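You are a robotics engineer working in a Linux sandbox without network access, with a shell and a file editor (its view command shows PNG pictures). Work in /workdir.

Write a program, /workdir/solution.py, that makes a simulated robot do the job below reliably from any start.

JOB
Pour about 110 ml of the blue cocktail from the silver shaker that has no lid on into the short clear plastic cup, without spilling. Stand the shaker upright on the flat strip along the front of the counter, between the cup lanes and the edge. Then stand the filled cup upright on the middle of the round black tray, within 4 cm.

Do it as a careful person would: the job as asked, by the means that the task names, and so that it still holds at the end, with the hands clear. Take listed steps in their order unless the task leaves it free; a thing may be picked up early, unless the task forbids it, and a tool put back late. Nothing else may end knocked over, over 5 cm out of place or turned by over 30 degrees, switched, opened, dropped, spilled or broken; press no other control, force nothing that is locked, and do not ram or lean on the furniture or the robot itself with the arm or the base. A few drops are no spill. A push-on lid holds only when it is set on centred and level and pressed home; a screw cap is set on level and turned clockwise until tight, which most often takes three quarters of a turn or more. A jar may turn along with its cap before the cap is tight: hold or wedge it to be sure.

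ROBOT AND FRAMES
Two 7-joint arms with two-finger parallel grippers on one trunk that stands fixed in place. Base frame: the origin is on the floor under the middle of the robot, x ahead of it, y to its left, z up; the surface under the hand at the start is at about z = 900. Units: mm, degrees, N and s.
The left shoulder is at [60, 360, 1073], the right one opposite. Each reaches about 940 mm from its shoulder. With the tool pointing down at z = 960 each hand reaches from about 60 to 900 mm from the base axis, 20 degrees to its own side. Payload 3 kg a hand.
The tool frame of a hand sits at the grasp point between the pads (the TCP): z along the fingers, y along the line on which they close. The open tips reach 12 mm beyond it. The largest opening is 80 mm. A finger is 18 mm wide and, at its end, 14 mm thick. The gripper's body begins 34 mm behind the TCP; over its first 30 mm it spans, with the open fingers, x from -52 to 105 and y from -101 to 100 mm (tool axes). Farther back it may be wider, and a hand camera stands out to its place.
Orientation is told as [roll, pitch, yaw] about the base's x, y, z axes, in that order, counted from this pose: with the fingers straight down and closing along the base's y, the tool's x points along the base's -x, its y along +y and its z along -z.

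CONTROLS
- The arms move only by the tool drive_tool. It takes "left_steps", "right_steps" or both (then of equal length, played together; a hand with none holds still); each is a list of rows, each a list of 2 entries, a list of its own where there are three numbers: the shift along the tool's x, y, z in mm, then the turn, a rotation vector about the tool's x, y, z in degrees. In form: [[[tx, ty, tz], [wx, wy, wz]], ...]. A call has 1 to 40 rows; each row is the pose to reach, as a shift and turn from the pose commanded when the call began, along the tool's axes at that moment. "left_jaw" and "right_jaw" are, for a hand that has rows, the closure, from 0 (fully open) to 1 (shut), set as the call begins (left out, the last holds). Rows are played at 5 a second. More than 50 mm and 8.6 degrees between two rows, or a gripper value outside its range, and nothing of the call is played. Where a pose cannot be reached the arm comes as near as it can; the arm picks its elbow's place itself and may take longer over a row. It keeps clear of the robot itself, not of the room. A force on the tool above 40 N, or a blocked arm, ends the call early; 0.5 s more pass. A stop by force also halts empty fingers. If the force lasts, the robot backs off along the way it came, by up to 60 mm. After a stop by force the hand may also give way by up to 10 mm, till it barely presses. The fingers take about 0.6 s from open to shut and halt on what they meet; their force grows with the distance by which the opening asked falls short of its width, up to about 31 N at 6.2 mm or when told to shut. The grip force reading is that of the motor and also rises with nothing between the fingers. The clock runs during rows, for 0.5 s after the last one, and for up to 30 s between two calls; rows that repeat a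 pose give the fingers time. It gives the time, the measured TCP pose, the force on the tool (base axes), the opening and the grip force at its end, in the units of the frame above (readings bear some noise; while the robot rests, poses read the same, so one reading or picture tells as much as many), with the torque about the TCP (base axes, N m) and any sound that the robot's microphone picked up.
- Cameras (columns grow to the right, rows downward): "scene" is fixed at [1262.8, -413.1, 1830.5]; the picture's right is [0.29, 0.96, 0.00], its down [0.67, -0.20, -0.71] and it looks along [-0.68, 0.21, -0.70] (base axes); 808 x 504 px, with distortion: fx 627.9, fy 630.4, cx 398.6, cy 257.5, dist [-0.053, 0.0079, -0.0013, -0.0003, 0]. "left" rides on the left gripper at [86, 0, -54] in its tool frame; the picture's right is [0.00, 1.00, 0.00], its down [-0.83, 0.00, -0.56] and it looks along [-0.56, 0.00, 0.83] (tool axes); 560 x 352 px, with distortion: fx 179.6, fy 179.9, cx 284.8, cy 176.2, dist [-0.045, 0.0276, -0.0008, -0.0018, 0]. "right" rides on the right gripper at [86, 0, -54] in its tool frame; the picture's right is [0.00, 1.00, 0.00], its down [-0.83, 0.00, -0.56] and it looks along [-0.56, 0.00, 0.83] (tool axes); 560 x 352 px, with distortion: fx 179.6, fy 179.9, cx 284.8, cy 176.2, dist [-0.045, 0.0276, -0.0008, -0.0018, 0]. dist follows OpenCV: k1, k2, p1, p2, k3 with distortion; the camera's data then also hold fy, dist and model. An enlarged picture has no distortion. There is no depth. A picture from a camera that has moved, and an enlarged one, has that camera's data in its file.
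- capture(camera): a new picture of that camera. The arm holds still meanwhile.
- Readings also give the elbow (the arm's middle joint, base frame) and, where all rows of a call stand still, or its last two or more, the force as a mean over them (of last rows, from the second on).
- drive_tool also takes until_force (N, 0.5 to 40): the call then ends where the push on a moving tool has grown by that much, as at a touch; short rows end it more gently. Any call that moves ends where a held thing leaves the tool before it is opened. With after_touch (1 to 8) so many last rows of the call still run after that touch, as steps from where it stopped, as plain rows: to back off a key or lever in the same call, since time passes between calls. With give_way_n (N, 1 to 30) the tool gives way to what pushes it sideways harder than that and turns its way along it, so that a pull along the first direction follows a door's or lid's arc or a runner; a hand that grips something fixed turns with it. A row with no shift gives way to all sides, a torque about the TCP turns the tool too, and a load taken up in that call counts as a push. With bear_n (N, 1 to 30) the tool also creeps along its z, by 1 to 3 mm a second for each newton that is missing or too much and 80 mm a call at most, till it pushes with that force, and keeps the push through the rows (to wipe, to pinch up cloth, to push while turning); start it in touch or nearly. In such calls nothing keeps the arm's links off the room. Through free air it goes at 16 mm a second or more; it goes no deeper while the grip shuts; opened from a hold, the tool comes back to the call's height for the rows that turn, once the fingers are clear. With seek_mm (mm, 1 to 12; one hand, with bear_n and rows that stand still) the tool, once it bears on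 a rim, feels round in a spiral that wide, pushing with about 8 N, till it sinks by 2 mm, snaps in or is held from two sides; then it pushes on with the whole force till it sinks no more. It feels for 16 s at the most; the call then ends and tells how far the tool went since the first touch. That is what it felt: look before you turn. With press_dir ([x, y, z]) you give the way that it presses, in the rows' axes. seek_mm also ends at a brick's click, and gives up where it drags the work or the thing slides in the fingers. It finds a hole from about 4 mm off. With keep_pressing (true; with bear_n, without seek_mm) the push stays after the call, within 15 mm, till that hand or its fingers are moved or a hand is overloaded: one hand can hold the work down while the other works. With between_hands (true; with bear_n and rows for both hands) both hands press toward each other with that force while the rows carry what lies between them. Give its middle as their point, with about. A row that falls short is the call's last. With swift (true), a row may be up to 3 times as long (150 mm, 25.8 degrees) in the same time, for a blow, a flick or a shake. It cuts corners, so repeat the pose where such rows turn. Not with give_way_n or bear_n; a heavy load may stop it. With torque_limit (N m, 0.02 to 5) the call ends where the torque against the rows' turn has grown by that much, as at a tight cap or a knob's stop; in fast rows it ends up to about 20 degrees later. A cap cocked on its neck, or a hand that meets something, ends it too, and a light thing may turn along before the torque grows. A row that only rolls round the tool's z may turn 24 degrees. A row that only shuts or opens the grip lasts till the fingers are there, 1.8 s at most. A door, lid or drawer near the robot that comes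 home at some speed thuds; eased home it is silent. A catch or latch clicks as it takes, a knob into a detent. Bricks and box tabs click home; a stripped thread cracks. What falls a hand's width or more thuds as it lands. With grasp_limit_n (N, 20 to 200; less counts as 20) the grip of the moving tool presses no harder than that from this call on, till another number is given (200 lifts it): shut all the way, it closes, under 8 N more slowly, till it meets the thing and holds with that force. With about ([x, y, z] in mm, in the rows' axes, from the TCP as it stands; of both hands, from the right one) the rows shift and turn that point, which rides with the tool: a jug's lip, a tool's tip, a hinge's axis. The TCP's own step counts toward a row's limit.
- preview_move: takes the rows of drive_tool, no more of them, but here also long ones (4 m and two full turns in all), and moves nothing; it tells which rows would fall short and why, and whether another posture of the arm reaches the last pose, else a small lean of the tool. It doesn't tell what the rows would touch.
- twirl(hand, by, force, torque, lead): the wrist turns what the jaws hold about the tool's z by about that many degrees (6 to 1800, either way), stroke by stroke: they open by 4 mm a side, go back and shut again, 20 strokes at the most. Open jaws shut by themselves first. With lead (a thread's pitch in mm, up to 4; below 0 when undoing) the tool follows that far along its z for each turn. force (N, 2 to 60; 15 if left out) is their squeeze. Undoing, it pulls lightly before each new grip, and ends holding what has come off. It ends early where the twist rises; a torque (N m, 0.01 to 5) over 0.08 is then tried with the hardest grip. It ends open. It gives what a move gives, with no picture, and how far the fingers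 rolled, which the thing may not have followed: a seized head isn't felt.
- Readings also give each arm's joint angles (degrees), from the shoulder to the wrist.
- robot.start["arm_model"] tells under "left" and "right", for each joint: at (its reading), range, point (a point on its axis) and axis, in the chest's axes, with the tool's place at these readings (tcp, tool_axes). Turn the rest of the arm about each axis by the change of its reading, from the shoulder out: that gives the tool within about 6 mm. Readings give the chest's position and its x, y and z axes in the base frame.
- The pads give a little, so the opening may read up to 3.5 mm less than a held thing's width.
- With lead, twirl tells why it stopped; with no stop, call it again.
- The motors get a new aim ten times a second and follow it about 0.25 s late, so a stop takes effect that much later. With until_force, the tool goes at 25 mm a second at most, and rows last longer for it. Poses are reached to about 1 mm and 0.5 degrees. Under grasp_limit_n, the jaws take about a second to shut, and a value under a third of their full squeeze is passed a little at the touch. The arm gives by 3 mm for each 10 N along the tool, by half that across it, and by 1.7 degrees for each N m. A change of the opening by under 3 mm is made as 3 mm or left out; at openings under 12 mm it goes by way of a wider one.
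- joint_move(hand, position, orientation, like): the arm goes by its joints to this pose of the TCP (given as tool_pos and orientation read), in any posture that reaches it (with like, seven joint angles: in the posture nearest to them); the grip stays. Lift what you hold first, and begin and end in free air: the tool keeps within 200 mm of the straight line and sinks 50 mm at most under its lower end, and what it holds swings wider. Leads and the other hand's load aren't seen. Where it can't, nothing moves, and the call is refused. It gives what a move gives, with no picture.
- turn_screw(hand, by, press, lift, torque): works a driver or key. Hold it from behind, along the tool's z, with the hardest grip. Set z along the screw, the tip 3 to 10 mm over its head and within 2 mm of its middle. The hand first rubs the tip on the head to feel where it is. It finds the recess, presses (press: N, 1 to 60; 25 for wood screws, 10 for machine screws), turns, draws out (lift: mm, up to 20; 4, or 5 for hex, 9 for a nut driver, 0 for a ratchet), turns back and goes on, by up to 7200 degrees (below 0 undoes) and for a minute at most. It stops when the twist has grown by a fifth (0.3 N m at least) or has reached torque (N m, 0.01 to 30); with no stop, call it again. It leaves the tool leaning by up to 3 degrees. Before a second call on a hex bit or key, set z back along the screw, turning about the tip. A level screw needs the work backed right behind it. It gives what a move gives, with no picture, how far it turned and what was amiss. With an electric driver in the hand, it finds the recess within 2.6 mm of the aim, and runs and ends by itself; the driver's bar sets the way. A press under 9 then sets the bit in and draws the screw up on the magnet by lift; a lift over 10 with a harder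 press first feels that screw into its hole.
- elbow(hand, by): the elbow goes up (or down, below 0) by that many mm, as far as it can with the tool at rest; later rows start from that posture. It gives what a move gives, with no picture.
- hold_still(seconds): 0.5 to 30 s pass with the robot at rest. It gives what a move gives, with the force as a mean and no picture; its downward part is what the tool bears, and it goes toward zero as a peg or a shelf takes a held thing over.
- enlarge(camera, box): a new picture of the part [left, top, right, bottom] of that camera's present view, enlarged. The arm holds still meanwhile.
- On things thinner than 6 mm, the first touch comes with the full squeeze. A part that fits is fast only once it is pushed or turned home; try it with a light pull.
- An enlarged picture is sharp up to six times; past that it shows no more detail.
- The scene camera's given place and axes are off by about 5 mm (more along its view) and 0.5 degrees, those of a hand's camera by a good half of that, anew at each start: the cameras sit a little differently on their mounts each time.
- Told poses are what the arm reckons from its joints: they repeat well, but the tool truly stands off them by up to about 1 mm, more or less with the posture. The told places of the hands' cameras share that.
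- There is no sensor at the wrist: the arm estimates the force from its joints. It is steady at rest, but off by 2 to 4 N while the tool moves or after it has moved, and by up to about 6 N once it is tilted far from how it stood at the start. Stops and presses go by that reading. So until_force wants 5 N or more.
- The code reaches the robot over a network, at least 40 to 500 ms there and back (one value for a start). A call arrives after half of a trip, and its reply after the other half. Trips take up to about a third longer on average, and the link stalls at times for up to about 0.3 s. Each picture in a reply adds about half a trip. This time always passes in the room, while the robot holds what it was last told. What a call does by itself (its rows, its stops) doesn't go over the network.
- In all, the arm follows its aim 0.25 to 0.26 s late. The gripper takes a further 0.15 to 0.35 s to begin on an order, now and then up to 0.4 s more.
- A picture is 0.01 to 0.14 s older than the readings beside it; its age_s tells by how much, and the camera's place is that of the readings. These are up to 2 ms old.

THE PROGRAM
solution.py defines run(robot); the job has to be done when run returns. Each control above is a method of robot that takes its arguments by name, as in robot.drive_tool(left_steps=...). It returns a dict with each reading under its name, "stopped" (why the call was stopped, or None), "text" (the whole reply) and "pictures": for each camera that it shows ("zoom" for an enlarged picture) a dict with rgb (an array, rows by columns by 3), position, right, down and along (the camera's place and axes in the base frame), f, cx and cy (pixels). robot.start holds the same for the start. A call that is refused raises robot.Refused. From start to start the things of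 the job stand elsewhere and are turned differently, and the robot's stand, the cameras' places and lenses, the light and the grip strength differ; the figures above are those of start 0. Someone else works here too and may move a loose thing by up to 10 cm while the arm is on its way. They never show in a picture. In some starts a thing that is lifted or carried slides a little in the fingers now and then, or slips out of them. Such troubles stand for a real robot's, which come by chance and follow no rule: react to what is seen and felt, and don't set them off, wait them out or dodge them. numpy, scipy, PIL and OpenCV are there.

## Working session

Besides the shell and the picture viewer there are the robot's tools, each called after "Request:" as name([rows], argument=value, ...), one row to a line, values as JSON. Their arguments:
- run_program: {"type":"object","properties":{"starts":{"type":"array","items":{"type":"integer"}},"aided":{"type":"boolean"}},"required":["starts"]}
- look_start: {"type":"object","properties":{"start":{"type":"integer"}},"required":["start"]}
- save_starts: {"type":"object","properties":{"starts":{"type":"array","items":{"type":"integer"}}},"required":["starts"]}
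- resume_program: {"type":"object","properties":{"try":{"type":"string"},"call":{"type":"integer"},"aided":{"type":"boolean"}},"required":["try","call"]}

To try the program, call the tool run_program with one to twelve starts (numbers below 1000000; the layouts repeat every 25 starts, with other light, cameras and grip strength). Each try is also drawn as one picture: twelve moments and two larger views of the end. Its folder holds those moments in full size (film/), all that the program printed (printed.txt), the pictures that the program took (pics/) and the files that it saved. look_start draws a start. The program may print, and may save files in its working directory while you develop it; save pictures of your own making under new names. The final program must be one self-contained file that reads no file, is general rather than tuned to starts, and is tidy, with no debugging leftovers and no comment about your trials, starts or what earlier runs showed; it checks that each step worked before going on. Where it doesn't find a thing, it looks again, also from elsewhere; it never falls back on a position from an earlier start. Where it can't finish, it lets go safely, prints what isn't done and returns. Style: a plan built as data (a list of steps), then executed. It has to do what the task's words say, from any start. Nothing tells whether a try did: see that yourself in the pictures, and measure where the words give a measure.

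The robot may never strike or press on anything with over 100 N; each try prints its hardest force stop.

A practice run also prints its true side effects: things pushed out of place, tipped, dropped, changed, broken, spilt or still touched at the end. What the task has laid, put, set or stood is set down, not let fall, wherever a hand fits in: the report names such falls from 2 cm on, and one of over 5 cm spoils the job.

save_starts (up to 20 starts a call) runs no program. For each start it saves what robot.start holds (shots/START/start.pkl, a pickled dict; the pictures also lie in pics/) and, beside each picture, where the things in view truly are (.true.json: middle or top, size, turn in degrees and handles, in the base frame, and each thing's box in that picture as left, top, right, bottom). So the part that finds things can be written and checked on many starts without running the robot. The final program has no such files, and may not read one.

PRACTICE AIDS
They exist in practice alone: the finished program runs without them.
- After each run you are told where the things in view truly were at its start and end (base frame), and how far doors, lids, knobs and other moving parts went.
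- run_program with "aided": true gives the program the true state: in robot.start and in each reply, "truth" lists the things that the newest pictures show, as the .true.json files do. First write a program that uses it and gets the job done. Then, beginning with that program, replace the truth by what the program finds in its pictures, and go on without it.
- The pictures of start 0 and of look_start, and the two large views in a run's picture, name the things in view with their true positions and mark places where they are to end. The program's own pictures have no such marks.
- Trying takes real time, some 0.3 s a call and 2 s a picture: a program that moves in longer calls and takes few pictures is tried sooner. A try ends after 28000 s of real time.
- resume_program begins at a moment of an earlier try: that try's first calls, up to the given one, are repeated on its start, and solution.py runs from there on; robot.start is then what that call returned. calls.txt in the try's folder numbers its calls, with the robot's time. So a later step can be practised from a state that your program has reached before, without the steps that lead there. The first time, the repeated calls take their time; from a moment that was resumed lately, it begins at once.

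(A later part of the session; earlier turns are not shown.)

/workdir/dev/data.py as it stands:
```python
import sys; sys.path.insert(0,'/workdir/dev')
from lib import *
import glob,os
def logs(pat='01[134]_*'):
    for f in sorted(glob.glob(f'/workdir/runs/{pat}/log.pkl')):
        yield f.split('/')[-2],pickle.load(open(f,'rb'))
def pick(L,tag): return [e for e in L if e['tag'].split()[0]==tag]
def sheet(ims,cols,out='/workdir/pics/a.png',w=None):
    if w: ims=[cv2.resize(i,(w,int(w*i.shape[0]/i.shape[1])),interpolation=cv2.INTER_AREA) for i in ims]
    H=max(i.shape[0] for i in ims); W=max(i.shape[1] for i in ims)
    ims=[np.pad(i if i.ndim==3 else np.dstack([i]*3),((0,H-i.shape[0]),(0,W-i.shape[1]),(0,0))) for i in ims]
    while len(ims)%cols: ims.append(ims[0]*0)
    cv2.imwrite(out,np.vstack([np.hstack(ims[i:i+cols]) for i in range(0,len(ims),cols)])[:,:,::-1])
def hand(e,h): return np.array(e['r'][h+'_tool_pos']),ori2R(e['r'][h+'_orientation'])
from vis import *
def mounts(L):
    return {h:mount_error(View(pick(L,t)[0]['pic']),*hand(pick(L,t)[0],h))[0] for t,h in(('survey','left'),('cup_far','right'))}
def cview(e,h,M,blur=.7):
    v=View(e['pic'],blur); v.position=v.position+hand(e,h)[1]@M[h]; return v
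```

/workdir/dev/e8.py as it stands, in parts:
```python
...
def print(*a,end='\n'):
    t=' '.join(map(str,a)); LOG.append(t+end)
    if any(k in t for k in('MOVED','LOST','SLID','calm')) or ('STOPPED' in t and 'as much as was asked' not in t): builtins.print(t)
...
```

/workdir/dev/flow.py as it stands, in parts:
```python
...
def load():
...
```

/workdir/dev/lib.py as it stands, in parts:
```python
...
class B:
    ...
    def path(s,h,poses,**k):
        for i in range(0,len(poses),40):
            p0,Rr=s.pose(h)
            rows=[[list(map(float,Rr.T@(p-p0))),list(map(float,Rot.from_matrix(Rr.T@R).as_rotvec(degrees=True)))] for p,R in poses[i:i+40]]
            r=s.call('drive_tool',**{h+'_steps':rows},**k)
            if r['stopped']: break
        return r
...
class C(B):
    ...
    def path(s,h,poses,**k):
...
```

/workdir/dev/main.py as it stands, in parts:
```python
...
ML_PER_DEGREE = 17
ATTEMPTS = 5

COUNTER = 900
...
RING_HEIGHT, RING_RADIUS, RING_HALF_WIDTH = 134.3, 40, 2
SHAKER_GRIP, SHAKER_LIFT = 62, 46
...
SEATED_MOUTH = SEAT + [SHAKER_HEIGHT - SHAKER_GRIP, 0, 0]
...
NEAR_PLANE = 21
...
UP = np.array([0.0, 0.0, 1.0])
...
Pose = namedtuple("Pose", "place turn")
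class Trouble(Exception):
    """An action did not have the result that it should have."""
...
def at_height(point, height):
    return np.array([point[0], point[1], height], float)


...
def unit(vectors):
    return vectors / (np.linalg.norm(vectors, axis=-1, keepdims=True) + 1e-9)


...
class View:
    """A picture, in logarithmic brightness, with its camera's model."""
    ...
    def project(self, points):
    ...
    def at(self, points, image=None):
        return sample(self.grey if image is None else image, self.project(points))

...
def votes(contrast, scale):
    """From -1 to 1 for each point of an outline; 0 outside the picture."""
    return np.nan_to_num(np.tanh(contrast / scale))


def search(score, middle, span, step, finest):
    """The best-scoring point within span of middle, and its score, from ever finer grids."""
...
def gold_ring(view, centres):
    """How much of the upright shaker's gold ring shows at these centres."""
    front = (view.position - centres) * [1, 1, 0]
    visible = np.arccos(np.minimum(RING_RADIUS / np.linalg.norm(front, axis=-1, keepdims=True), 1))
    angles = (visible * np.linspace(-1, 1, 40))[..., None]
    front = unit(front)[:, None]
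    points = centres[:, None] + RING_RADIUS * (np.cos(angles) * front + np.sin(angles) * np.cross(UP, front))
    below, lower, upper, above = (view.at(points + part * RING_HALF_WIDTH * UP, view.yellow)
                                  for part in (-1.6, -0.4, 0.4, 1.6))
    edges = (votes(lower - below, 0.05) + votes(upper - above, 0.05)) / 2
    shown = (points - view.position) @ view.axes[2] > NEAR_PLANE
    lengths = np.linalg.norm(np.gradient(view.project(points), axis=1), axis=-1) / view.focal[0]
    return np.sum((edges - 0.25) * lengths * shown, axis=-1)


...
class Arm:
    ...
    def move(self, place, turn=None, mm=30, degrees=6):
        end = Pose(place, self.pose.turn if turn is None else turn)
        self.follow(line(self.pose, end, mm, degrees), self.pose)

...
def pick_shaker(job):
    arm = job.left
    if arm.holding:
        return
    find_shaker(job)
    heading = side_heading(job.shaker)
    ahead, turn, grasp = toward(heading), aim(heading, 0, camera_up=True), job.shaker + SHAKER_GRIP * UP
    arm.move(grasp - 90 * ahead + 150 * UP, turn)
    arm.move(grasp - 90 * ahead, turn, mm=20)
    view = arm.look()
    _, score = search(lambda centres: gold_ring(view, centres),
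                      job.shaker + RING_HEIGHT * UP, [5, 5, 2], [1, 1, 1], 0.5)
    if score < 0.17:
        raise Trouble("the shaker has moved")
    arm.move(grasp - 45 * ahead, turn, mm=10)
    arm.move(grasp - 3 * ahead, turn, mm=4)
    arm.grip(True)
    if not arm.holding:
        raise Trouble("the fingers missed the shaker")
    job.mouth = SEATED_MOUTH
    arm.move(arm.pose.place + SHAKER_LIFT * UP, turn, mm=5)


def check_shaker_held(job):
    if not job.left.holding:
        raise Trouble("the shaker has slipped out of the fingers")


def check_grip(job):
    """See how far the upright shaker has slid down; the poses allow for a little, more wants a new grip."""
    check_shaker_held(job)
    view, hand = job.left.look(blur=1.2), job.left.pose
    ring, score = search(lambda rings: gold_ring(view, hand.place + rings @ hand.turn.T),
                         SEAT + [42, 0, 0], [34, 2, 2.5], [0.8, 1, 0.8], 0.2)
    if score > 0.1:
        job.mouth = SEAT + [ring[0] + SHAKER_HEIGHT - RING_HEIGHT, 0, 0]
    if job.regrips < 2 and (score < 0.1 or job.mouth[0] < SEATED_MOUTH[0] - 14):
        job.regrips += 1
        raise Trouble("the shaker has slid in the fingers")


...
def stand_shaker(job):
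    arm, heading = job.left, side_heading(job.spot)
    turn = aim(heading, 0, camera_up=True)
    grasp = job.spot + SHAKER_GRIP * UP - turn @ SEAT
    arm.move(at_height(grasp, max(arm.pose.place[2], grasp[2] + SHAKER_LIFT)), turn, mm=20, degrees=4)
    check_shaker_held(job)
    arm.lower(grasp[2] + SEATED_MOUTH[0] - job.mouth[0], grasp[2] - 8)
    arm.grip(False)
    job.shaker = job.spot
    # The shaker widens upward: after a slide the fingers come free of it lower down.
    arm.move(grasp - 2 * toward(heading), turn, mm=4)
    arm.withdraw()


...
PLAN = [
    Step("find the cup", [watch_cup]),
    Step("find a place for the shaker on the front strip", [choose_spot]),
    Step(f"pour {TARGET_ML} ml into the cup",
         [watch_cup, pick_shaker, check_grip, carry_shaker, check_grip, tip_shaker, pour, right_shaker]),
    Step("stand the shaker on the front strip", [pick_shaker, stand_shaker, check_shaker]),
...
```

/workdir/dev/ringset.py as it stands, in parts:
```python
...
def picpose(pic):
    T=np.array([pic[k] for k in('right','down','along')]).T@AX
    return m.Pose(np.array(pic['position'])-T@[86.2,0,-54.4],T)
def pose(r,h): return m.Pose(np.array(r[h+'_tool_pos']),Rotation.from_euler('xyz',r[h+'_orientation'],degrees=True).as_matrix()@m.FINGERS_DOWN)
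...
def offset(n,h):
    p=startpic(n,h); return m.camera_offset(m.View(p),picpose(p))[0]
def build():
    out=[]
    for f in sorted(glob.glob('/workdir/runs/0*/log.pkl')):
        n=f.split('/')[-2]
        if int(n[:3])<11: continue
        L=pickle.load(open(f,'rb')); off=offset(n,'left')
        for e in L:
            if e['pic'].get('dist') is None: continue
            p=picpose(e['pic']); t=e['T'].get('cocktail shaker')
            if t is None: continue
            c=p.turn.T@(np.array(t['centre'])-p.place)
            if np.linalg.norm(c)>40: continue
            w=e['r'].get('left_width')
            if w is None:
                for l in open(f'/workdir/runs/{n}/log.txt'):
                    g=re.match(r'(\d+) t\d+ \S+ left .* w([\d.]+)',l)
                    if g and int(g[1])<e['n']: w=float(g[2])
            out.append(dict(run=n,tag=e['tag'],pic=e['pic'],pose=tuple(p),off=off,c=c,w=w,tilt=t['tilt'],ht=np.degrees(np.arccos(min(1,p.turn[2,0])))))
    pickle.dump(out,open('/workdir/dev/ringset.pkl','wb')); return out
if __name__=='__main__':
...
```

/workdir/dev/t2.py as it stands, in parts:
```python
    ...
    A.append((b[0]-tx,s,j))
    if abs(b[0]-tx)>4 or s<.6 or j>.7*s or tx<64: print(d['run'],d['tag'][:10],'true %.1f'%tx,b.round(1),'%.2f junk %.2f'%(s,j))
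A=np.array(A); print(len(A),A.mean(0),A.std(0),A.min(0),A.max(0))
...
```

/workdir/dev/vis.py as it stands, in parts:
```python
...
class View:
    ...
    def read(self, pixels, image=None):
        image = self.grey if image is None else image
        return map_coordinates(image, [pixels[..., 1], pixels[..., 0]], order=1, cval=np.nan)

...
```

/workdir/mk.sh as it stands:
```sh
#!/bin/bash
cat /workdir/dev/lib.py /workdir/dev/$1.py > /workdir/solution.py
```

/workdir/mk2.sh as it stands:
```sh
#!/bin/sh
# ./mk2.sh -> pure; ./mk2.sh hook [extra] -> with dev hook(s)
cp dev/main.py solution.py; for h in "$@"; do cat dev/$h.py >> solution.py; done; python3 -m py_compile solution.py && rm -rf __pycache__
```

View /workdir/runs/019_start111/film.png

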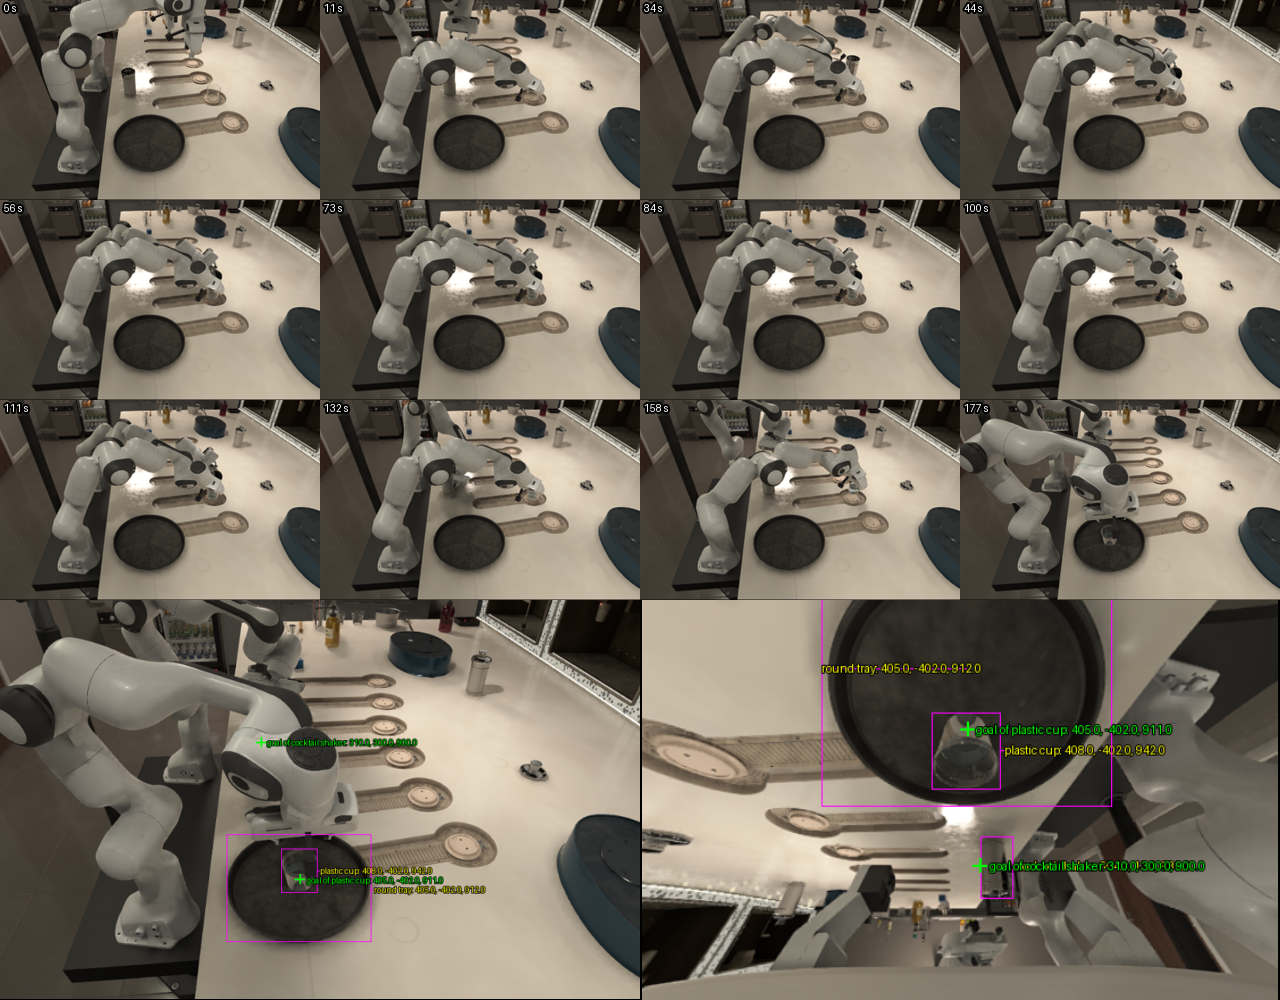

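```bash
cd /workdir
cat > dev/chaos.py <<'E'

_done=set()
def _once(k):
    if k in _done: return False
    _done.add(k); print('CHAOS',k); return True
_fs=find_shaker
def find_shaker(job):
    _fs(job)
    if _once('shaker belief'): job.shaker=job.shaker+[45,25,0]
_voc=view_of_cup
def view_of_cup(job):
    if job.tilt>50 and _once('cup belief'): job.watched=job.watched+[10,-10,14]
    if job.ml>40 and _once('mid pour'): raise Trouble('forced')
    return _voc(job)
_fc=find_cup
def find_cup(job,h):
    if job.ml>100 and _once('cup lost'): job.cup=job.cup+[-40,70,0]
    _fc(job,h)
    if job.ml>100 and _once('cup pick'): job.cup=job.cup+[-8,25,0]
_ft=find_tray
def find_tray(job):
    _ft(job)
    if job.right.holding and _once('cup carry'): raise Trouble('forced')
    if 'cup carry' in _done and _once('tray belief'): job.tray=job.tray+[60,60,0]
PLAN[4].actions[0]=find_tray
E
./mk2.sh hook chaos
```

```text
(no output)
```

Request:
run_program(starts=[117,131], aided=true)

```text
start 117: the program ran to its end; ended at 406 s after 214 calls; force stops 0; side effects: none; picture: runs/020_start117/film.png
truly, at the start (base frame, mm): cocktail shaker middle [251.0, 55.0, 983.0], turned -150.0 degrees; plastic cup middle [833.0, -74.0, 933.0], turned -90.0 degrees; counter front strip top [310.0, 300.0, 900.0], turned -90.0 degrees; round tray middle [395.0, -405.0, 912.0], turned 75.0 degrees
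truly, at the end (base frame, mm): cocktail shaker middle [303.0, 23.0, 983.0], turned -143.0 degrees; plastic cup middle [395.0, -412.0, 942.0], turned 16.0 degrees; counter front strip top [310.0, 300.0, 900.0], turned -90.0 degrees; round tray middle [395.0, -405.0, 912.0], turned 75.0 degrees
truly, parts that move: fifth cup carrier slides from 0 (shut) to 335 (open) mm: 0 at the start, 0 to 0 on the way, 0 at the end; sixth cup carrier slides from 0 (shut) to 377 (open) mm: 0 at the start, 0 to 0 on the way, 0 at the end; fourth cup carrier slides from 0 (shut) to 319 (open) mm: 0 at the start, 0 to 0 on the way, 0 at the end; third cup carrier slides from 0 (shut) to 318 (open) mm: 0 at the start, 0 to 0 on the way, 0 at the end
CHAOS shaker belief
While trying to pour 110 ml into the cup: the fingers missed the shaker.
CHAOS cup belief
While trying to pour 110 ml into the cup: the cup has moved.
While trying to pour 110 ml into the cup: the shaker has slid in the fingers.
CHAOS mid pour
While trying to pour 110 ml into the cup: forced.
CHAOS cup lost
CHAOS cup pick
While trying to stand the cup on the tray: the filled cup is not before the fingers.
CHAOS cup carry
While trying to stand the cup on the tray: forced.
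CHAOS tray belief
Done, with 111 ml in the cup.
76.82:25.3 78.67:60.8 77.40:86.0 78.39:86.0 79.38:91.5 80.15:100.5 80.54:105.5 80.79:110.5

start 131: the program ran to its end; ended at 369 s after 213 calls; force stops 0; side effects: none; picture: runs/020_start131/film.png
truly, at the start (base frame, mm): cocktail shaker middle [472.0, -73.0, 983.0], turned -162.0 degrees; plastic cup middle [883.0, -124.0, 933.0], turned -90.0 degrees; counter front strip top [360.0, 250.0, 900.0], turned -90.0 degrees; round tray middle [459.0, -453.0, 912.0], turned 128.0 degrees
truly, at the end (base frame, mm): cocktail shaker middle [356.0, 22.0, 983.0], turned -170.0 degrees; plastic cup middle [461.0, -449.0, 942.0], turned -23.0 degrees; counter front strip top [360.0, 250.0, 900.0], turned -90.0 degrees; round tray middle [459.0, -453.0, 912.0], turned 128.0 degrees
truly, parts that move: fifth cup carrier slides from 0 (shut) to 335 (open) mm: 0 at the start, 0 to 0 on the way, 0 at the end; fourth cup carrier slides from 0 (shut) to 319 (open) mm: 0 at the start, 0 to 0 on the way, 0 at the end; sixth cup carrier slides from 0 (shut) to 377 (open) mm: 0 at the start, 0 to 0 on the way, 0 at the end; third cup carrier slides from 0 (shut) to 318 (open) mm: 0 at the start, 0 to 0 on the way, 0 at the end
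CHAOS shaker belief
While trying to pour 110 ml into the cup: the shaker has moved.
CHAOS cup belief
While trying to pour 110 ml into the cup: the cup has moved.
While trying to pour 110 ml into the cup: the shaker has slid in the fingers.
CHAOS mid pour
While trying to pour 110 ml into the cup: forced.
CHAOS cup lost
CHAOS cup pick
While trying to stand the cup on the tray: the filled cup is not before the fingers.
CHAOS cup carry
While trying to stand the cup on the tray: forced.
CHAOS tray belief
Done, with 107 ml in the cup.
78.82:6.5 80.82:38.9 82.19:63.4 81.04:85.3 82.05:86.0 83.04:87.3 83.98:95.6 84.57:102.7 84.87:106.9
```

```bash
cd /workdir && sed -n 14,32p runs/020_start117/log.txt | cut -c1-150; grep -m1 "  pick_shaker \[" runs/020_start131/log.txt; python3 - <<'E'
import sys; sys.path.insert(0,'dev')
from data import *
ims=[]
for n,L in logs('020_*'):
    ims+=[e['pic']['rgb'] for e in L if e['tag']=='pick_shaker/look'][:2]
sheet(ims,2)
E
```

```text
  choose_spot/surveys [ 251.   54. 1065.] 0.95
  choose_spot/counter_edge [178.   0. 900.] 0.76
  choose_spot/tray_middle [ 393.  -406.8  920. ] 0.49
9 t13 move/follow/play left [289.9, 94.9, 1149.0] w80.1 [20, -27, -2, 145, 56, 98, 54] 
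10 enlarge find_shaker/measure_shaker/look
  find_shaker/find_shaker/measure_shaker [ 250.    56.2 1065. ] 0.98
11 t15 move/follow/play left [346.4, 156.1, 1112.9] w80.1 [16, -10, -15, 145, 63, 111, 40] 
12 t17 move/follow/play left [345.7, 155.3, 961.5] w80.1 [16, 13, -13, 144, 62, 104, 19] 
13 capture pick_shaker/look
  pick_shaker [ 289.5   77.2 1037.8] 0.20
14 t19 move/follow/play left [320.9, 118.2, 961.9] w80.1 [19, 10, -10, 148, 67, 101, 20] 
15 t22 move/follow/play left [296.1, 83.6, 962.2] w80.1 [22, 8, -7, 151, 72, 98, 20] 
16 t25 pick_shaker/grip/play left [296.4, 83.7, 962.4] w0.0 [22, 8, -7, 151, 72, 98, 19] 
17 t28 withdraw/grip/play left [296.4, 83.7, 962.4] w80.1 [22, 8, -7, 151, 72, 98, 19] 
18 t32 let_go/withdraw/play left [344.8, 153.5, 1130.1] w80.1 [14, -12, -13, 145, 64, 112, 42] 
19 t37 let_go/withdraw/play right [710.6, -194.3, 1129.9] w80.1 [-18, 7, 31, 114, 35, 30, -58] 
20 t38 move/follow/play right [770.4, -134.4, 1097.4] w80.1 [-9, 22, 28, 101, 21, 26, -47] 
21 enlarge find_cup/measure_cup/look
  find_cup/find_cup/measure_cup [833.1 -72.4 893.4] 0.95
  pick_shaker [ 509.8  -55.  1037.8] 0.04
```

View /workdir/pics/a.png

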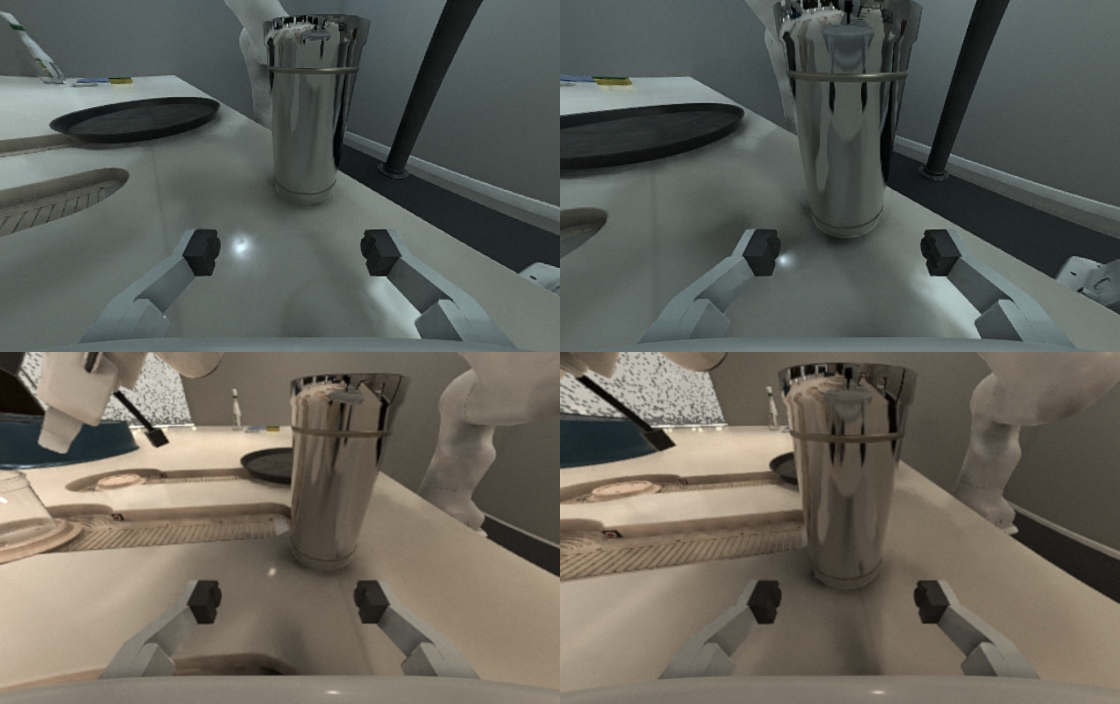

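```bash
cd /workdir/dev && cat > t4.py <<'E'
import pickle,glob,time,numpy as np, main as m
from main import *
from ringset import picpose,offset,pose
A=[]
for f in sorted(glob.glob('/workdir/runs/0[12]*/log.pkl')):
    n=f.split('/')[-2]
    if int(n[:3])<13: continue
    L=pickle.load(open(f,'rb')); off=offset(n,'left')
    for e in L:
        if e['tag'] not in('pick_shaker/look','low90'): continue
        p=picpose(e['pic']); v=View(e['pic'],p.turn@off); exp=at_height(p.place+90*p.turn[:,2],COUNTER+RING_HEIGHT)
        tr=at_height(e['T']['cocktail shaker']['centre'],exp[2]); t0=time.time()
        b,s=search(lambda c:gold_ring(v,c),exp,[60,60,2],[3,3,1],.5); dt=time.time()-t0
        d=p.turn.T@(b-exp); dtr=p.turn.T@(tr-exp)
        A.append([*d,s])
        if np.abs(d[1])>3 or abs(d[2])>9 or s<.3: print(n,d.round(1),'true',dtr.round(1),'%.2f %.2fs'%(s,dt))
A=np.array(A); print(len(A),np.percentile(A,[5,50,95],axis=0).round(2))
E
python3 t4.py
```

```text
013_start1 [ -1.1 -44.  -67. ] true [ 0.  -0.2 -0. ] 0.36 0.16s
013_start10 [ -0.5 -44.  -67.6] true [-0.   0.9  0. ] 0.45 0.16s
013_start4 [-1.3  1.8  9.1] true [ 0.  -0.3 -0. ] 0.34 0.12s
013_start6 [ -0.5 -40.9 -65.1] true [ 0.   0.5 -0.4] 0.43 0.12s
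013_start7 [  3.5 -42.4 -68.6] true [ 0.   0.2 -0.1] 0.43 0.13s
013_start9 [  2.    1.7 -15.4] true [ 0.   0.3 -0.1] 0.35 0.12s
014_start13 [ -1.7 -42.2 -63.4] true [ 0.  -0.2  0.1] 0.54 0.12s
014_start14 [  2.9 -42.7 -63.7] true [-0.  -0.4  0.1] 0.42 0.13s
014_start19 [ -1.5 -47.5 -64.6] true [0.  0.2 0.6] 0.46 0.12s
014_start21 [  2.4  -5.  -20. ] true [-0.   0.5 -0.6] 0.41 0.13s
014_start23 [  2.4  -8.7 -19.7] true [0.  0.3 0.1] 0.38 0.12s
014_start41 [ -1.2 -50.1 -62.8] true [-0.  -0.2 -0.4] 0.46 0.12s
015_start13 [ -2.8 -43.7 -61.9] true [ 0.  -0.3 -2.2] 0.49 0.13s
018_start100 [ -0.4 -45.5 -66.8] true [0.  1.3 0.9] 0.49 0.13s
018_start101 [  1.5 -48.3 -72.1] true [-0.  -0.8 -0.2] 0.41 0.13s
018_start102 [-0.8 -1.8  9.7] true [ 0.  -1.7  0. ] 0.27 0.12s
018_start103 [ -3.5 -42.4 -63.5] true [-0.  -0.5  0.3] 0.49 0.13s
018_start105 [ -2.2 -55.4 -59.1] true [ 0.  -1.3 -0.6] 0.45 0.13s
018_start106 [  1.4 -43.9 -68.7] true [-0.   0.1  1. ] 0.49 0.12s
018_start107 [ -0.9 -45.  -67.1] true [ 0.  -0.2  1. ] 0.52 0.12s
018_start109 [ 1.1 -3.2 -3.2] true [ 0.  -1.7  1.6] 0.35 0.13s
018_start110 [  0.2 -33.3 -66.4] true [ 0.  -1.5  1.3] 0.57 0.12s
019_start105 [ -2.2 -53.8 -59.6] true [ 0.  -1.4 -0.8] 0.46 0.12s
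019_start110 [ -1.5 -37.5 -62.6] true [-0.  -0.9  0.8] 0.51 0.12s
019_start114 [ -0.5 -37.3 -67.8] true [-0.  -2.2  0.6] 0.47 0.13s
019_start115 [  1.9  -4.2 -10.1] true [ 0.  -3.   0.6] 0.28 0.13s
019_start116 [ -3.7 -53.8 -59.7] true [ 0.  -0.6  1.4] 0.51 0.13s
020_start117 [ 1.5 19.5 39.8] true [ 0.1 21.3 46. ] 0.30 0.13s
020_start131 [  1.5 -44.6 -66.9] true [-0.  43.9 24. ] 0.50 0.12s
020_start131 [  0.5 -44.5 -67.3] true [-0.  -0.8 -0.2] 0.47 0.12s
020_start131 [-1.1 -0.2 11.6] true [ 0.  -1.4 -1.5] 0.29 0.12s
020_start131 [-1.6 -1.8 13.5] true [ 0. -1. -2.] 0.31 0.12s
59 [[ -2.26 -50.46 -67.87   0.3 ]
 [  0.54  -2.18  -5.01   0.41]
 [  2.47   1.69   9.92   0.51]]
```

```bash
cd /workdir/dev && cat > t5.py <<'E'
import pickle,glob,time,numpy as np, main as m
from main import *
from ringset import picpose,offset,pose
def parts(view, centres):
    front = (view.position - centres) * [1, 1, 0]
    visible = np.arccos(np.minimum(RING_RADIUS / np.linalg.norm(front, axis=-1, keepdims=True), 1))
    angles = (visible * np.linspace(-1, 1, 40))[..., None]
    front = unit(front)[:, None]
    points = centres[:, None] + RING_RADIUS * (np.cos(angles) * front + np.sin(angles) * np.cross(UP, front))
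    below, lower, upper, above = (view.at(points + part * RING_HALF_WIDTH * UP, view.yellow) for part in (-1.6, -0.4, 0.4, 1.6))
    e1,e2=votes(lower - below, 0.05),votes(upper - above, 0.05)
    shown = (points - view.position) @ view.axes[2] > NEAR_PLANE
    lengths = np.linalg.norm(np.gradient(view.project(points), axis=1), axis=-1) / view.focal[0]
    return e1,e2,lengths*shown
def var(k,v,c):
    e1,e2,w=parts(v,c); p=((e1+e2)/2-.25)*w
    if k=='sum': return p.sum(-1)
    if k=='half': return 2*p.reshape(-1,2,20).sum(-1).min(-1)
    if k=='quart': return ((e1+e2)/2).reshape(-1,4,10).mean(-1).min(-1)
    if k=='quartmin': return np.minimum(e1,e2).reshape(-1,4,10).mean(-1).min(-1)
    if k=='halfmin': return np.minimum(e1,e2).reshape(-1,2,20).mean(-1).min(-1)
K=['sum','half','quart','quartmin','halfmin']
offs=[(0,0),(14,0),(-14,0),(25,0),(-25,0),(0,30),(0,-30),(20,45),(-20,45),(45,0),(-45,0),(0,60)]
R={k:[] for k in K}
for f in sorted(glob.glob('/workdir/runs/01*/log.pkl')):
    n=f.split('/')[-2]
    if int(n[:3])<13: continue
    L=pickle.load(open(f,'rb')); off=offset(n,'left')
    for e in L:
        if e['tag'] not in('pick_shaker/look','low90'): continue
        p=picpose(e['pic']); v=View(e['pic'],p.turn@off); exp=at_height(p.place+90*p.turn[:,2],COUNTER+RING_HEIGHT)
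        for k in K: R[k].append([search(lambda c:var(k,v,c),exp+a*p.turn[:,1]+b*p.turn[:,2],[3,3,3],[1.5,1.5,.5],1.5)[1] for a,b in offs])
for k in K:
    A=np.array(R[k]); print(k,'true',np.percentile(A[:,0],[0,5,50]).round(2),'off95',np.percentile(A[:,1:],95,axis=0).round(2))
E
python3 t5.py
```

```text
sum true [0.26 0.29 0.33] off95 [0.29 0.31 0.19 0.18 0.3  0.33 0.17 0.17 0.03 0.08 0.06]
half true [0.24 0.27 0.32] off95 [ 0.25  0.27  0.11  0.12  0.3   0.31  0.16  0.14 -0.07 -0.02  0.05]
quart true [0.33 0.46 0.62] off95 [0.23 0.5  0.15 0.16 0.74 0.24 0.29 0.21 0.11 0.1  0.2 ]
quartmin true [0.14 0.34 0.51] off95 [ 0.07  0.23 -0.01 -0.05  0.64  0.01  0.03 -0.05 -0.05 -0.03 -0.05]
halfmin true [0.39 0.46 0.6 ] off95 [0.3  0.4  0.12 0.1  0.69 0.26 0.22 0.16 0.01 0.25 0.01]
```

```bash
cd /workdir/dev && python3 ringset.py >/dev/null && cat > t6.py <<'E'
import pickle,numpy as np, main as m
from main import *
src=open('t5.py').read(); exec(src[src.index('def parts'):src.index('def var')])
D=pickle.load(open('ringset.pkl','rb'))
def hm(v,c):
    e1,e2,w=parts(v,c); return (np.minimum(e1,e2)*(w>0)).reshape(-1,2,20).mean(-1).min(-1)
A=[]
for d in D:
    if d['ht']>5 or not any(k in d['tag'] for k in('lifted','carried','check_grip')): continue
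    p=Pose(*d['pose']); v=View(d['pic'],p.turn@d['off'],1.2)
    sc=lambda r: hm(v,p.place+r@p.turn.T)
    b,s=search(sc,[42,0,5.5],[34,2,2.5],[.8,1,.8],.2)
    g=np.stack(np.meshgrid(np.arange(8,76,.5),[-2,-1,0,1,2],np.arange(3,8.1,.8)),-1).reshape(-1,3); S=sc(g)
    tx=d['c'][0]+51.8; j=S[np.abs(g[:,0]-tx)>10].max()
    A.append((b[0]-tx,s,j))
    if abs(b[0]-tx)>4 or s<.35 or j>.5*s or tx<64: print(d['run'],d['tag'][:10],'true %.1f'%tx,b.round(1),'%.2f junk %.2f'%(s,j))
A=np.array(A); print(len(A),A.mean(0),A.std(0),A.min(0),A.max(0))
E
python3 t6.py
```

```text
011_start15 lifted true 72.0 [71.1 -2.1  6.4] 0.27 junk -0.02
011_start15 carried true 71.8 [71.6 -0.5  6.7] 0.27 junk -0.03
013_start11 carried true 64.6 [69.9  0.9  6.9] 0.54 junk -0.03
014_start13 lifted true 50.2 [51.3  0.8  5.4] 0.70 junk 0.01
014_start13 carried true 45.2 [46.1  0.4  4.9] 0.70 junk 0.02
014_start21 carried true 34.1 [34.5 -0.1  6.4] 0.55 junk 0.07
014_start22 lifted true 71.3 [70.3 -1.   6.1] 0.29 junk 0.01
014_start22 carried true 71.4 [72.4  0.   4.3] 0.24 junk -0.01
014_start23 lifted true 72.3 [70.9 -0.2  6.3] 0.21 junk -0.01
014_start23 carried true 72.6 [71.1  0.5  6.2] 0.23 junk -0.02
018_start103 check_grip true 72.6 [71.   0.8  6.1] 0.23 junk -0.02
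018_start103 check_grip true 71.5 [71.   0.5  6.3] 0.19 junk -0.02
018_start103 check_grip true 71.7 [70.6  0.6  5.9] 0.17 junk -0.01
018_start103 check_grip true 71.9 [70.1  0.9  6.9] 0.17 junk -0.02
018_start103 check_grip true 72.4 [71.1  0.   5.9] 0.20 junk -0.01
018_start103 check_grip true 72.7 [71.5  0.4  5.3] 0.16 junk -0.02
018_start105 check_grip true 45.2 [47.   0.5  6. ] 0.62 junk 0.03
018_start105 check_grip true 56.6 [63.1 -0.8  5.1] 0.32 junk 0.17
019_start103 check_grip true 71.7 [70.9  0.2  5.6] 0.18 junk -0.01
019_start103 check_grip true 72.5 [69.6  0.9  6. ] 0.17 junk -0.02
019_start110 check_grip true 44.0 [45.9  0.1  5.6] 0.56 junk 0.06
019_start115 check_grip true 49.0 [49.5  1.1  5.3] 0.63 junk 0.05
020_start117 check_grip true 24.0 [23.2  0.2  6.1] 0.18 junk 0.11
020_start131 check_grip true 50.6 [50.8  0.6  4.4] 0.71 junk -0.01
020_start131 check_grip true 66.5 [73.3  0.1  1.6] 0.56 junk -0.02
020_start131 check_grip true 63.1 [67.7  0.5  4.1] 0.58 junk 0.01
112 [ 0.64941911  0.53840657 -0.00918841] [1.79399153 0.15220856 0.02727548] [-2.85488232  0.15972018 -0.04004099] [6.82941236 0.76848388 0.16881201]
```

```bash
cd /workdir && grep -n -B9 -A12 "check_grip \[ *2[0-9]\.\|check_grip \[ *1[0-9]\." runs/020_start117/log.txt | cut -c1-150; grep -n "check_grip \[" runs/020_start117/log.txt runs/020_start131/log.txt; python3 - <<'E'
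import pickle,numpy as np
for d in pickle.load(open('dev/ringset.pkl','rb')):
    if d['run'].startswith('020'): print(d['run'],d['pose'][0].round(),d['c'].round(1),d['tilt'],d['w'])
E
```

```text
81-58 t110 move/follow/play left [303.2, 26.1, 961.7] w80.1 [22, 8, 2, 151, 86, 91, 21] 
82-59 t112 pick_shaker/grip/play left [303.6, 26.2, 961.8] w75.9 [22, 8, 2, 151, 86, 91, 21] 
83-60 t115 move/follow/play left [303.2, 26.8, 1007.5] w75.9 [21, 0, 2, 153, 87, 92, 27] 
84-61 capture check_grip/look
85-  check_grip [71.1  0.8  6.8] 0.77
86-62 enlarge view_of_cup/view_of_cup/look
87-  carry_shaker/view_of_cup/view_of_cup [831.3 -73.5 894.6] 0.86
88-63 t121 move/follow/play left [839.5, 52.7, 1010.5] w78.9 [21, 43, -5, 84, 138, 48, 35] 
89-64 capture check_grip/look
90:  check_grip [25.5  0.2  6.4] 0.15
91-65 t128 move/follow/play left [306.6, 24.6, 1011.7] w78.9 [21, -1, 2, 153, 87, 92, 28] 
92-66 t129 stand_shaker/lower/play left [306.3, 25.0, 1011.3] w78.9 [21, -1, 2, 153, 87, 92, 28] stopped in row 2 (left hand): the force on the tool c
93-67 t131 stand_shaker/grip/play left [306.5, 24.9, 1011.4] w80.1 [21, -1, 2, 153, 87, 92, 27] 
94-68 t134 move/follow/play left [305.7, 25.9, 962.6] w80.1 [21, 8, 2, 151, 87, 91, 21] 
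95-69 t139 stand_shaker/withdraw/play left [343.7, 102.3, 1130.1] w80.1 [13, -17, -4, 150, 76, 102, 45] 
96-70 t143 let_go/withdraw/play right [709.6, -195.7, 1130.7] w80.1 [-37, 9, 51, 115, 30, 29, -56] 
97-71 t144 move/follow/play right [770.7, -136.1, 1096.9] w80.1 [-20, 25, 41, 102, 10, 24, -40] 
98-72 enlarge find_cup/measure_cup/look
99-  find_cup/find_cup/measure_cup [833.  -72.6 893.5] 0.94
100-73 t146 move/follow/play right [770.2, -134.8, 1011.7] w80.1 [-18, 32, 39, 105, 8, 14, -42] 
101-74 enlarge watch_cup/look
102-  watch_cup [0.2 0.5] 0.71
runs/020_start117/log.txt:48:  check_grip [70.3  1.2  6.1] 0.91
runs/020_start117/log.txt:53:  check_grip [68.4  0.   6.9] 1.07
runs/020_start117/log.txt:85:  check_grip [71.1  0.8  6.8] 0.77
runs/020_start117/log.txt:90:  check_grip [25.5  0.2  6.4] 0.15
runs/020_start117/log.txt:115:  check_grip [71.1  0.9  6.9] 0.73
runs/020_start117/log.txt:120:  check_grip [71.2 -0.9  7.8] 0.79
runs/020_start117/log.txt:203:  check_grip [70.4  0.9  7.5] 1.21
runs/020_start117/log.txt:208:  check_grip [70.4  0.8  7.9] 1.14
runs/020_start131/log.txt:44:  check_grip [73.8  0.2  4.3] 1.02
runs/020_start131/log.txt:49:  check_grip [72.8  0.4  5.6] 1.00
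runs/020_start131/log.txt:80:  check_grip [53.8  0.9  4. ] 0.83
runs/020_start131/log.txt:105:  check_grip [73.8 -0.5  2.2] 0.96
runs/020_start131/log.txt:110:  check_grip [68.1  0.2  4.2] 0.87
runs/020_start131/log.txt:205:  check_grip [73.9  0.4  4.1] 1.06
runs/020_start131/log.txt:210:  check_grip [74.6  0.5  4. ] 1.09
020_start117 [ 256.   55. 1008.] [19.7  0.1  5. ] 0 75.9
020_start117 [ 840.   55. 1009.] [15.1 -0.6  5. ] 2 76.5
020_start117 [ 303.   26. 1008.] [20.8  0.1  4.4] 1 75.9
020_start117 [ 840.   52. 1011.] [-27.8  -0.7   5.2] 1 78.9
020_start117 [ 302.   21. 1008.] [20.   0.6  4.2] 0 75.9
020_start117 [ 840.   54. 1010.] [21.2 -0.2  4.3] 0 75.9
020_start117 [ 303.   24. 1008.] [16.1  0.5  5. ] 2 76.2
020_start117 [ 840.   56. 1011.] [17.1 -0.9  5.3] 2 76.2
020_start131 [ 472.  -71. 1008.] [20.6 -0.1  3.2] 0 77.5
020_start131 [ 891.    2. 1006.] [17.9 -1.   2.9] 1 77.7
020_start131 [ 354.   22. 1008.] [-1.2 -0.5  4. ] 1 79.0
020_start131 [ 355.   23. 1008.] [14.7 -0.8  4. ] 1 77.9
020_start131 [ 891.    4. 1008.] [11.3 -1.8  3.9] 1 78.1
020_start131 [ 355.   22. 1008.] [19.9 -0.9  3.7] 0 77.5
020_start131 [ 891.    0. 1007.] [20.3 -1.3  3.2] 0 77.5
```

```bash
cd /workdir && python3 - <<'E'
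s=open('dev/main.py').read()
def rep(a,b,n=1):
    global s
    assert s.count(a)==n,(a,s.count(a)); s=s.replace(a,b)
rep('''    edges = (votes(lower - below, 0.05) + votes(upper - above, 0.05)) / 2
    shown = (points - view.position) @ view.axes[2] > NEAR_PLANE
    lengths = np.linalg.norm(np.gradient(view.project(points), axis=1), axis=-1) / view.focal[0]
    return np.sum((edges - 0.25) * lengths * shown, axis=-1)
''','''    shown = (points - view.position) @ view.axes[2] > NEAR_PLANE
    band = votes(np.minimum(lower - below, upper - above), 0.05) * shown
    return band.reshape(len(centres), 2, -1).mean(axis=-1).min(axis=-1)
''')
rep('"""How much of the upright shaker\'s gold ring shows at these centres."""','"""How well the upright shaker\'s gold ring shows at these centres, judged by its worse half."""')
rep('''[5, 5, 2], [1, 1, 1], 0.5)
    if score < 0.17:''','''[3, 3, 3], [1.5, 1.5, 0.5], 0.75)
    if score < 0.27:''')
rep("job.regrips < 2 and","job.regrips < REGRIPS and")
rep("ATTEMPTS = 5\n","ATTEMPTS, REGRIPS = 7, 3\n")
rep('''    arm.move(at_height(grasp, max(arm.pose.place[2], grasp[2] + SHAKER_LIFT)), turn, mm=20, degrees=4)
    check_shaker_held(job)
    arm.lower(grasp[2] + SEATED_MOUTH[0] - job.mouth[0], grasp[2] - 8)
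''','''    standing = grasp[2] + SEATED_MOUTH[0] - job.mouth[0]
    arm.move(at_height(arm.pose.place, standing + SHAKER_LIFT), mm=8)
    arm.move(at_height(grasp, standing + SHAKER_LIFT), turn, mm=20, degrees=4)
    check_shaker_held(job)
    arm.lower(standing, grasp[2] - 8)
''')
open('dev/main.py','w').write(s)
E
for r in 020_start117 019_start105 019_start114 019_start103; do echo $r $(grep -B1 -m9 "pick_cup/grip" -A1 runs/$r/log.txt | tail -1 | cut -c1-70); done; ./mk.sh e9
```

```text
020_start117 205 t385 move/follow/play right [832.3, -73.9, 992.1] w73.5 [15, 45, 8
019_start105 80 t113 move/follow/play right [884.5, -123.3, 993.6] w72.2 [18, 56, -
019_start114 77 t107 move/follow/play right [833.9, -22.8, 993.9] w73.8 [24, 50, -2
019_start103 80 t118 move/follow/play right [833.5, -123.4, 993.9] w72.2 [19, 41, -
```

Request:
resume_program(try="020_start117", call=205)

```text
start 117: the program ran to its end; ended at 403 s after 4 calls; force stops 0; side effects: lane cup tipped; spilled 113 ml or g; lane cup is still touched; something was spilt; picture: runs/021_start117/film.png
truly, at the start (base frame, mm): cocktail shaker middle [251.0, 55.0, 983.0], turned -150.0 degrees; plastic cup middle [833.0, -74.0, 933.0], turned -90.0 degrees; counter front strip top [310.0, 300.0, 900.0], turned -90.0 degrees; round tray middle [395.0, -405.0, 912.0], turned 75.0 degrees
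truly, at the end (base frame, mm): cocktail shaker middle [303.0, 23.0, 983.0], turned -143.0 degrees; plastic cup middle [650.0, -382.0, 1053.0], turned 77.0 degrees; counter front strip top [310.0, 300.0, 900.0], turned -90.0 degrees; round tray middle [395.0, -405.0, 912.0], turned 75.0 degrees; sixth cup carrier middle [875.0, -305.0, 886.0], slid to 0.0 (shut 0.0, open 377.0); fifth cup carrier middle [834.0, -73.0, 886.0], slid to 0.0 (shut 0.0, open 335.0)
truly, parts that move: fifth cup carrier slides from 0 (shut) to 335 (open) mm: 0 at the start, 0 to 0 on the way, 0 at the end; sixth cup carrier slides from 0 (shut) to 377 (open) mm: 0 at the start, 0 to 0 on the way, 0 at the end; fourth cup carrier slides from 0 (shut) to 319 (open) mm: 0 at the start, 0 to 0 on the way, 0 at the end; third cup carrier slides from 0 (shut) to 318 (open) mm: 0 at the start, 0 to 0 on the way, 0 at the end
 t 385.4 right [832.0, -73.8, 992.2] [0.1, -22.2, 20.4] F [-0.2, -0.7, -1.5] T [0.13, -0.22, 0.04] w 73.5 18.7 q [14.8, 45.1, 8.0, 70.2, -7.7, 42.9, 3.6] {}
 t 403.0 right [651.0, -400.3, 1050.5] [112.2, -12.4, -27.3] F [-1.33, -0.34, 3.7] T [-0.8, -0.14, 0.05] w 73.2 18.1 q [-34.8, 29.3, 9.9, 116.5, 96.7, 105.9, -67.0] {}
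```

Request:
resume_program(try="019_start105", call=80)

```text
start 105: the program ran to its end; ended at 131 s after 4 calls; force stops 0; side effects: lane cup tipped; spilled 113 ml or g; lane cup is still touched; something was spilt; picture: runs/022_start105/film.png
truly, at the start (base frame, mm): cocktail shaker middle [382.0, -11.0, 983.0], turned 129.0 degrees; plastic cup middle [883.0, -123.0, 933.0], turned -90.0 degrees; counter front strip top [360.0, 250.0, 900.0], turned -90.0 degrees; round tray middle [417.0, -452.0, 912.0], turned -145.0 degrees
truly, at the end (base frame, mm): cocktail shaker middle [355.0, 18.0, 983.0], turned 128.0 degrees; plastic cup middle [650.0, -386.0, 1055.0], turned 89.0 degrees; counter front strip top [360.0, 250.0, 900.0], turned -90.0 degrees; round tray middle [417.0, -452.0, 912.0], turned -145.0 degrees; sixth cup carrier middle [926.0, -355.0, 886.0], slid to 0.0 (shut 0.0, open 377.0); fifth cup carrier middle [884.0, -123.0, 886.0], slid to 0.0 (shut 0.0, open 335.0)
truly, parts that move: fifth cup carrier slides from 0 (shut) to 335 (open) mm: 0 at the start, 0 to 0 on the way, 0 at the end; fourth cup carrier slides from 0 (shut) to 319 (open) mm: 0 at the start, 0 to 0 on the way, 0 at the end; sixth cup carrier slides from 0 (shut) to 377 (open) mm: 0 at the start, 0 to 0 on the way, 0 at the end; third cup carrier slides from 0 (shut) to 318 (open) mm: 0 at the start, 0 to 0 on the way, 0 at the end
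 t 113.3 right [884.3, -123.2, 993.5] [0.2, -22.0, 15.9] F [1.5, -0.9, -3.1] T [0.19, 0.06, -0.2] w 72.2 17.2 q [18.1, 55.5, -4.2, 51.3, 4.4, 51.3, -1.5] {}
 t 130.6 right [650.2, -399.9, 1051.2] [109.9, -8.5, -25.7] F [3.84, 2.52, -0.46] T [0.32, -0.73, 0.1] w 72.0 16.5 q [-20.0, 27.8, -6.4, 117.4, 101.1, 110.1, -61.6] {}
```

Request:
resume_program(try="019_start114", call=77)

```text
start 114: the program ran to its end; ended at 125 s after 4 calls; force stops 0; side effects: lane cup tipped; spilled 109 ml or g; lane cup is still touched; something was spilt; picture: runs/023_start114/film.png
truly, at the start (base frame, mm): cocktail shaker middle [403.0, 54.0, 983.0], turned -55.0 degrees; plastic cup middle [833.0, -24.0, 933.0], turned -90.0 degrees; counter front strip top [310.0, 350.0, 900.0], turned -90.0 degrees; round tray middle [375.0, -357.0, 912.0], turned -41.0 degrees
truly, at the end (base frame, mm): cocktail shaker middle [305.0, 20.0, 983.0], turned -78.0 degrees; plastic cup middle [649.0, -385.0, 1052.0], turned 90.0 degrees; counter front strip top [310.0, 350.0, 900.0], turned -90.0 degrees; round tray middle [375.0, -357.0, 912.0], turned -41.0 degrees; sixth cup carrier middle [875.0, -255.0, 886.0], slid to 0.0 (shut 0.0, open 377.0)
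truly, parts that move: fifth cup carrier slides from 0 (shut) to 335 (open) mm: 0 at the start, 0 to 0 on the way, 0 at the end; sixth cup carrier slides from 0 (shut) to 377 (open) mm: 0 at the start, 0 to 0 on the way, 0 at the end; fourth cup carrier slides from 0 (shut) to 319 (open) mm: 0 at the start, 0 to 0 on the way, 0 at the end; third cup carrier slides from 0 (shut) to 318 (open) mm: 0 at the start, 0 to 0 on the way, 0 at the end
 t 106.9 right [833.7, -22.8, 993.7] [-0.3, -22.0, 23.7] F [0.1, -2.4, 1.0] T [0.16, 0.08, 0.1] w 73.8 18.3 q [24.5, 50.5, -1.6, 60.0, 1.3, 47.5, -0.6] {}
 t 124.6 right [650.0, -401.0, 1048.5] [113.4, -15.2, -28.3] F [6.13, -1.93, 3.62] T [-0.37, 0.03, 0.36] w 73.4 18.4 q [-23.3, 29.8, -2.9, 116.3, 100.8, 111.9, -69.7] {}
```

Request:
resume_program(try="019_start103", call=80)

```text
start 103: the program ran to its end; ended at 135 s after 4 calls; force stops 0; side effects: lane cup tipped; spilled 110 ml or g; lane cup is still touched; something was spilt; picture: runs/024_start103/film.png
truly, at the start (base frame, mm): cocktail shaker middle [399.0, -44.0, 983.0], turned -117.0 degrees; plastic cup middle [833.0, -123.0, 933.0], turned -90.0 degrees; counter front strip top [310.0, 250.0, 900.0], turned -90.0 degrees; round tray middle [416.0, -480.0, 912.0], turned -75.0 degrees; fourth cup carrier middle [820.0, 110.0, 886.0], slid to 0.0 (shut 0.0, open 319.0); third cup carrier middle [818.0, 342.0, 886.0], slid to 0.0 (shut 0.0, open 318.0)
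truly, at the end (base frame, mm): cocktail shaker middle [306.0, 23.0, 983.0], turned -134.0 degrees; plastic cup middle [650.0, -386.0, 1054.0], turned 89.0 degrees; counter front strip top [310.0, 250.0, 900.0], turned -90.0 degrees; round tray middle [416.0, -480.0, 912.0], turned -75.0 degrees; sixth cup carrier middle [876.0, -355.0, 886.0], slid to 0.0 (shut 0.0, open 377.0); fifth cup carrier middle [834.0, -123.0, 886.0], slid to 0.0 (shut 0.0, open 335.0)
truly, parts that move: fourth cup carrier slides from 0 (shut) to 319 (open) mm: 0 at the start, 0 to 0 on the way, 0 at the end; third cup carrier slides from 0 (shut) to 318 (open) mm: 0 at the start, 0 to 0 on the way, 0 at the end; fifth cup carrier slides from 0 (shut) to 335 (open) mm: 0 at the start, 0 to 0 on the way, 0 at the end; sixth cup carrier slides from 0 (shut) to 377 (open) mm: 0 at the start, 0 to 0 on the way, 0 at the end
 t 118.0 right [833.5, -123.5, 993.8] [0.2, -21.9, 16.8] F [1.8, 0.6, -1.1] T [-0.08, 0.25, -0.06] w 72.2 21.9 q [18.8, 41.4, -2.5, 75.8, 2.5, 40.9, -1.2] {}
 t 135.3 right [650.4, -400.3, 1050.3] [110.6, -9.5, -25.8] F [4.56, 0.29, 0.83] T [-0.16, 0.28, 0.03] w 71.9 20.9 q [-21.6, 28.3, -4.7, 116.9, 100.5, 110.3, -62.8] {}
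```

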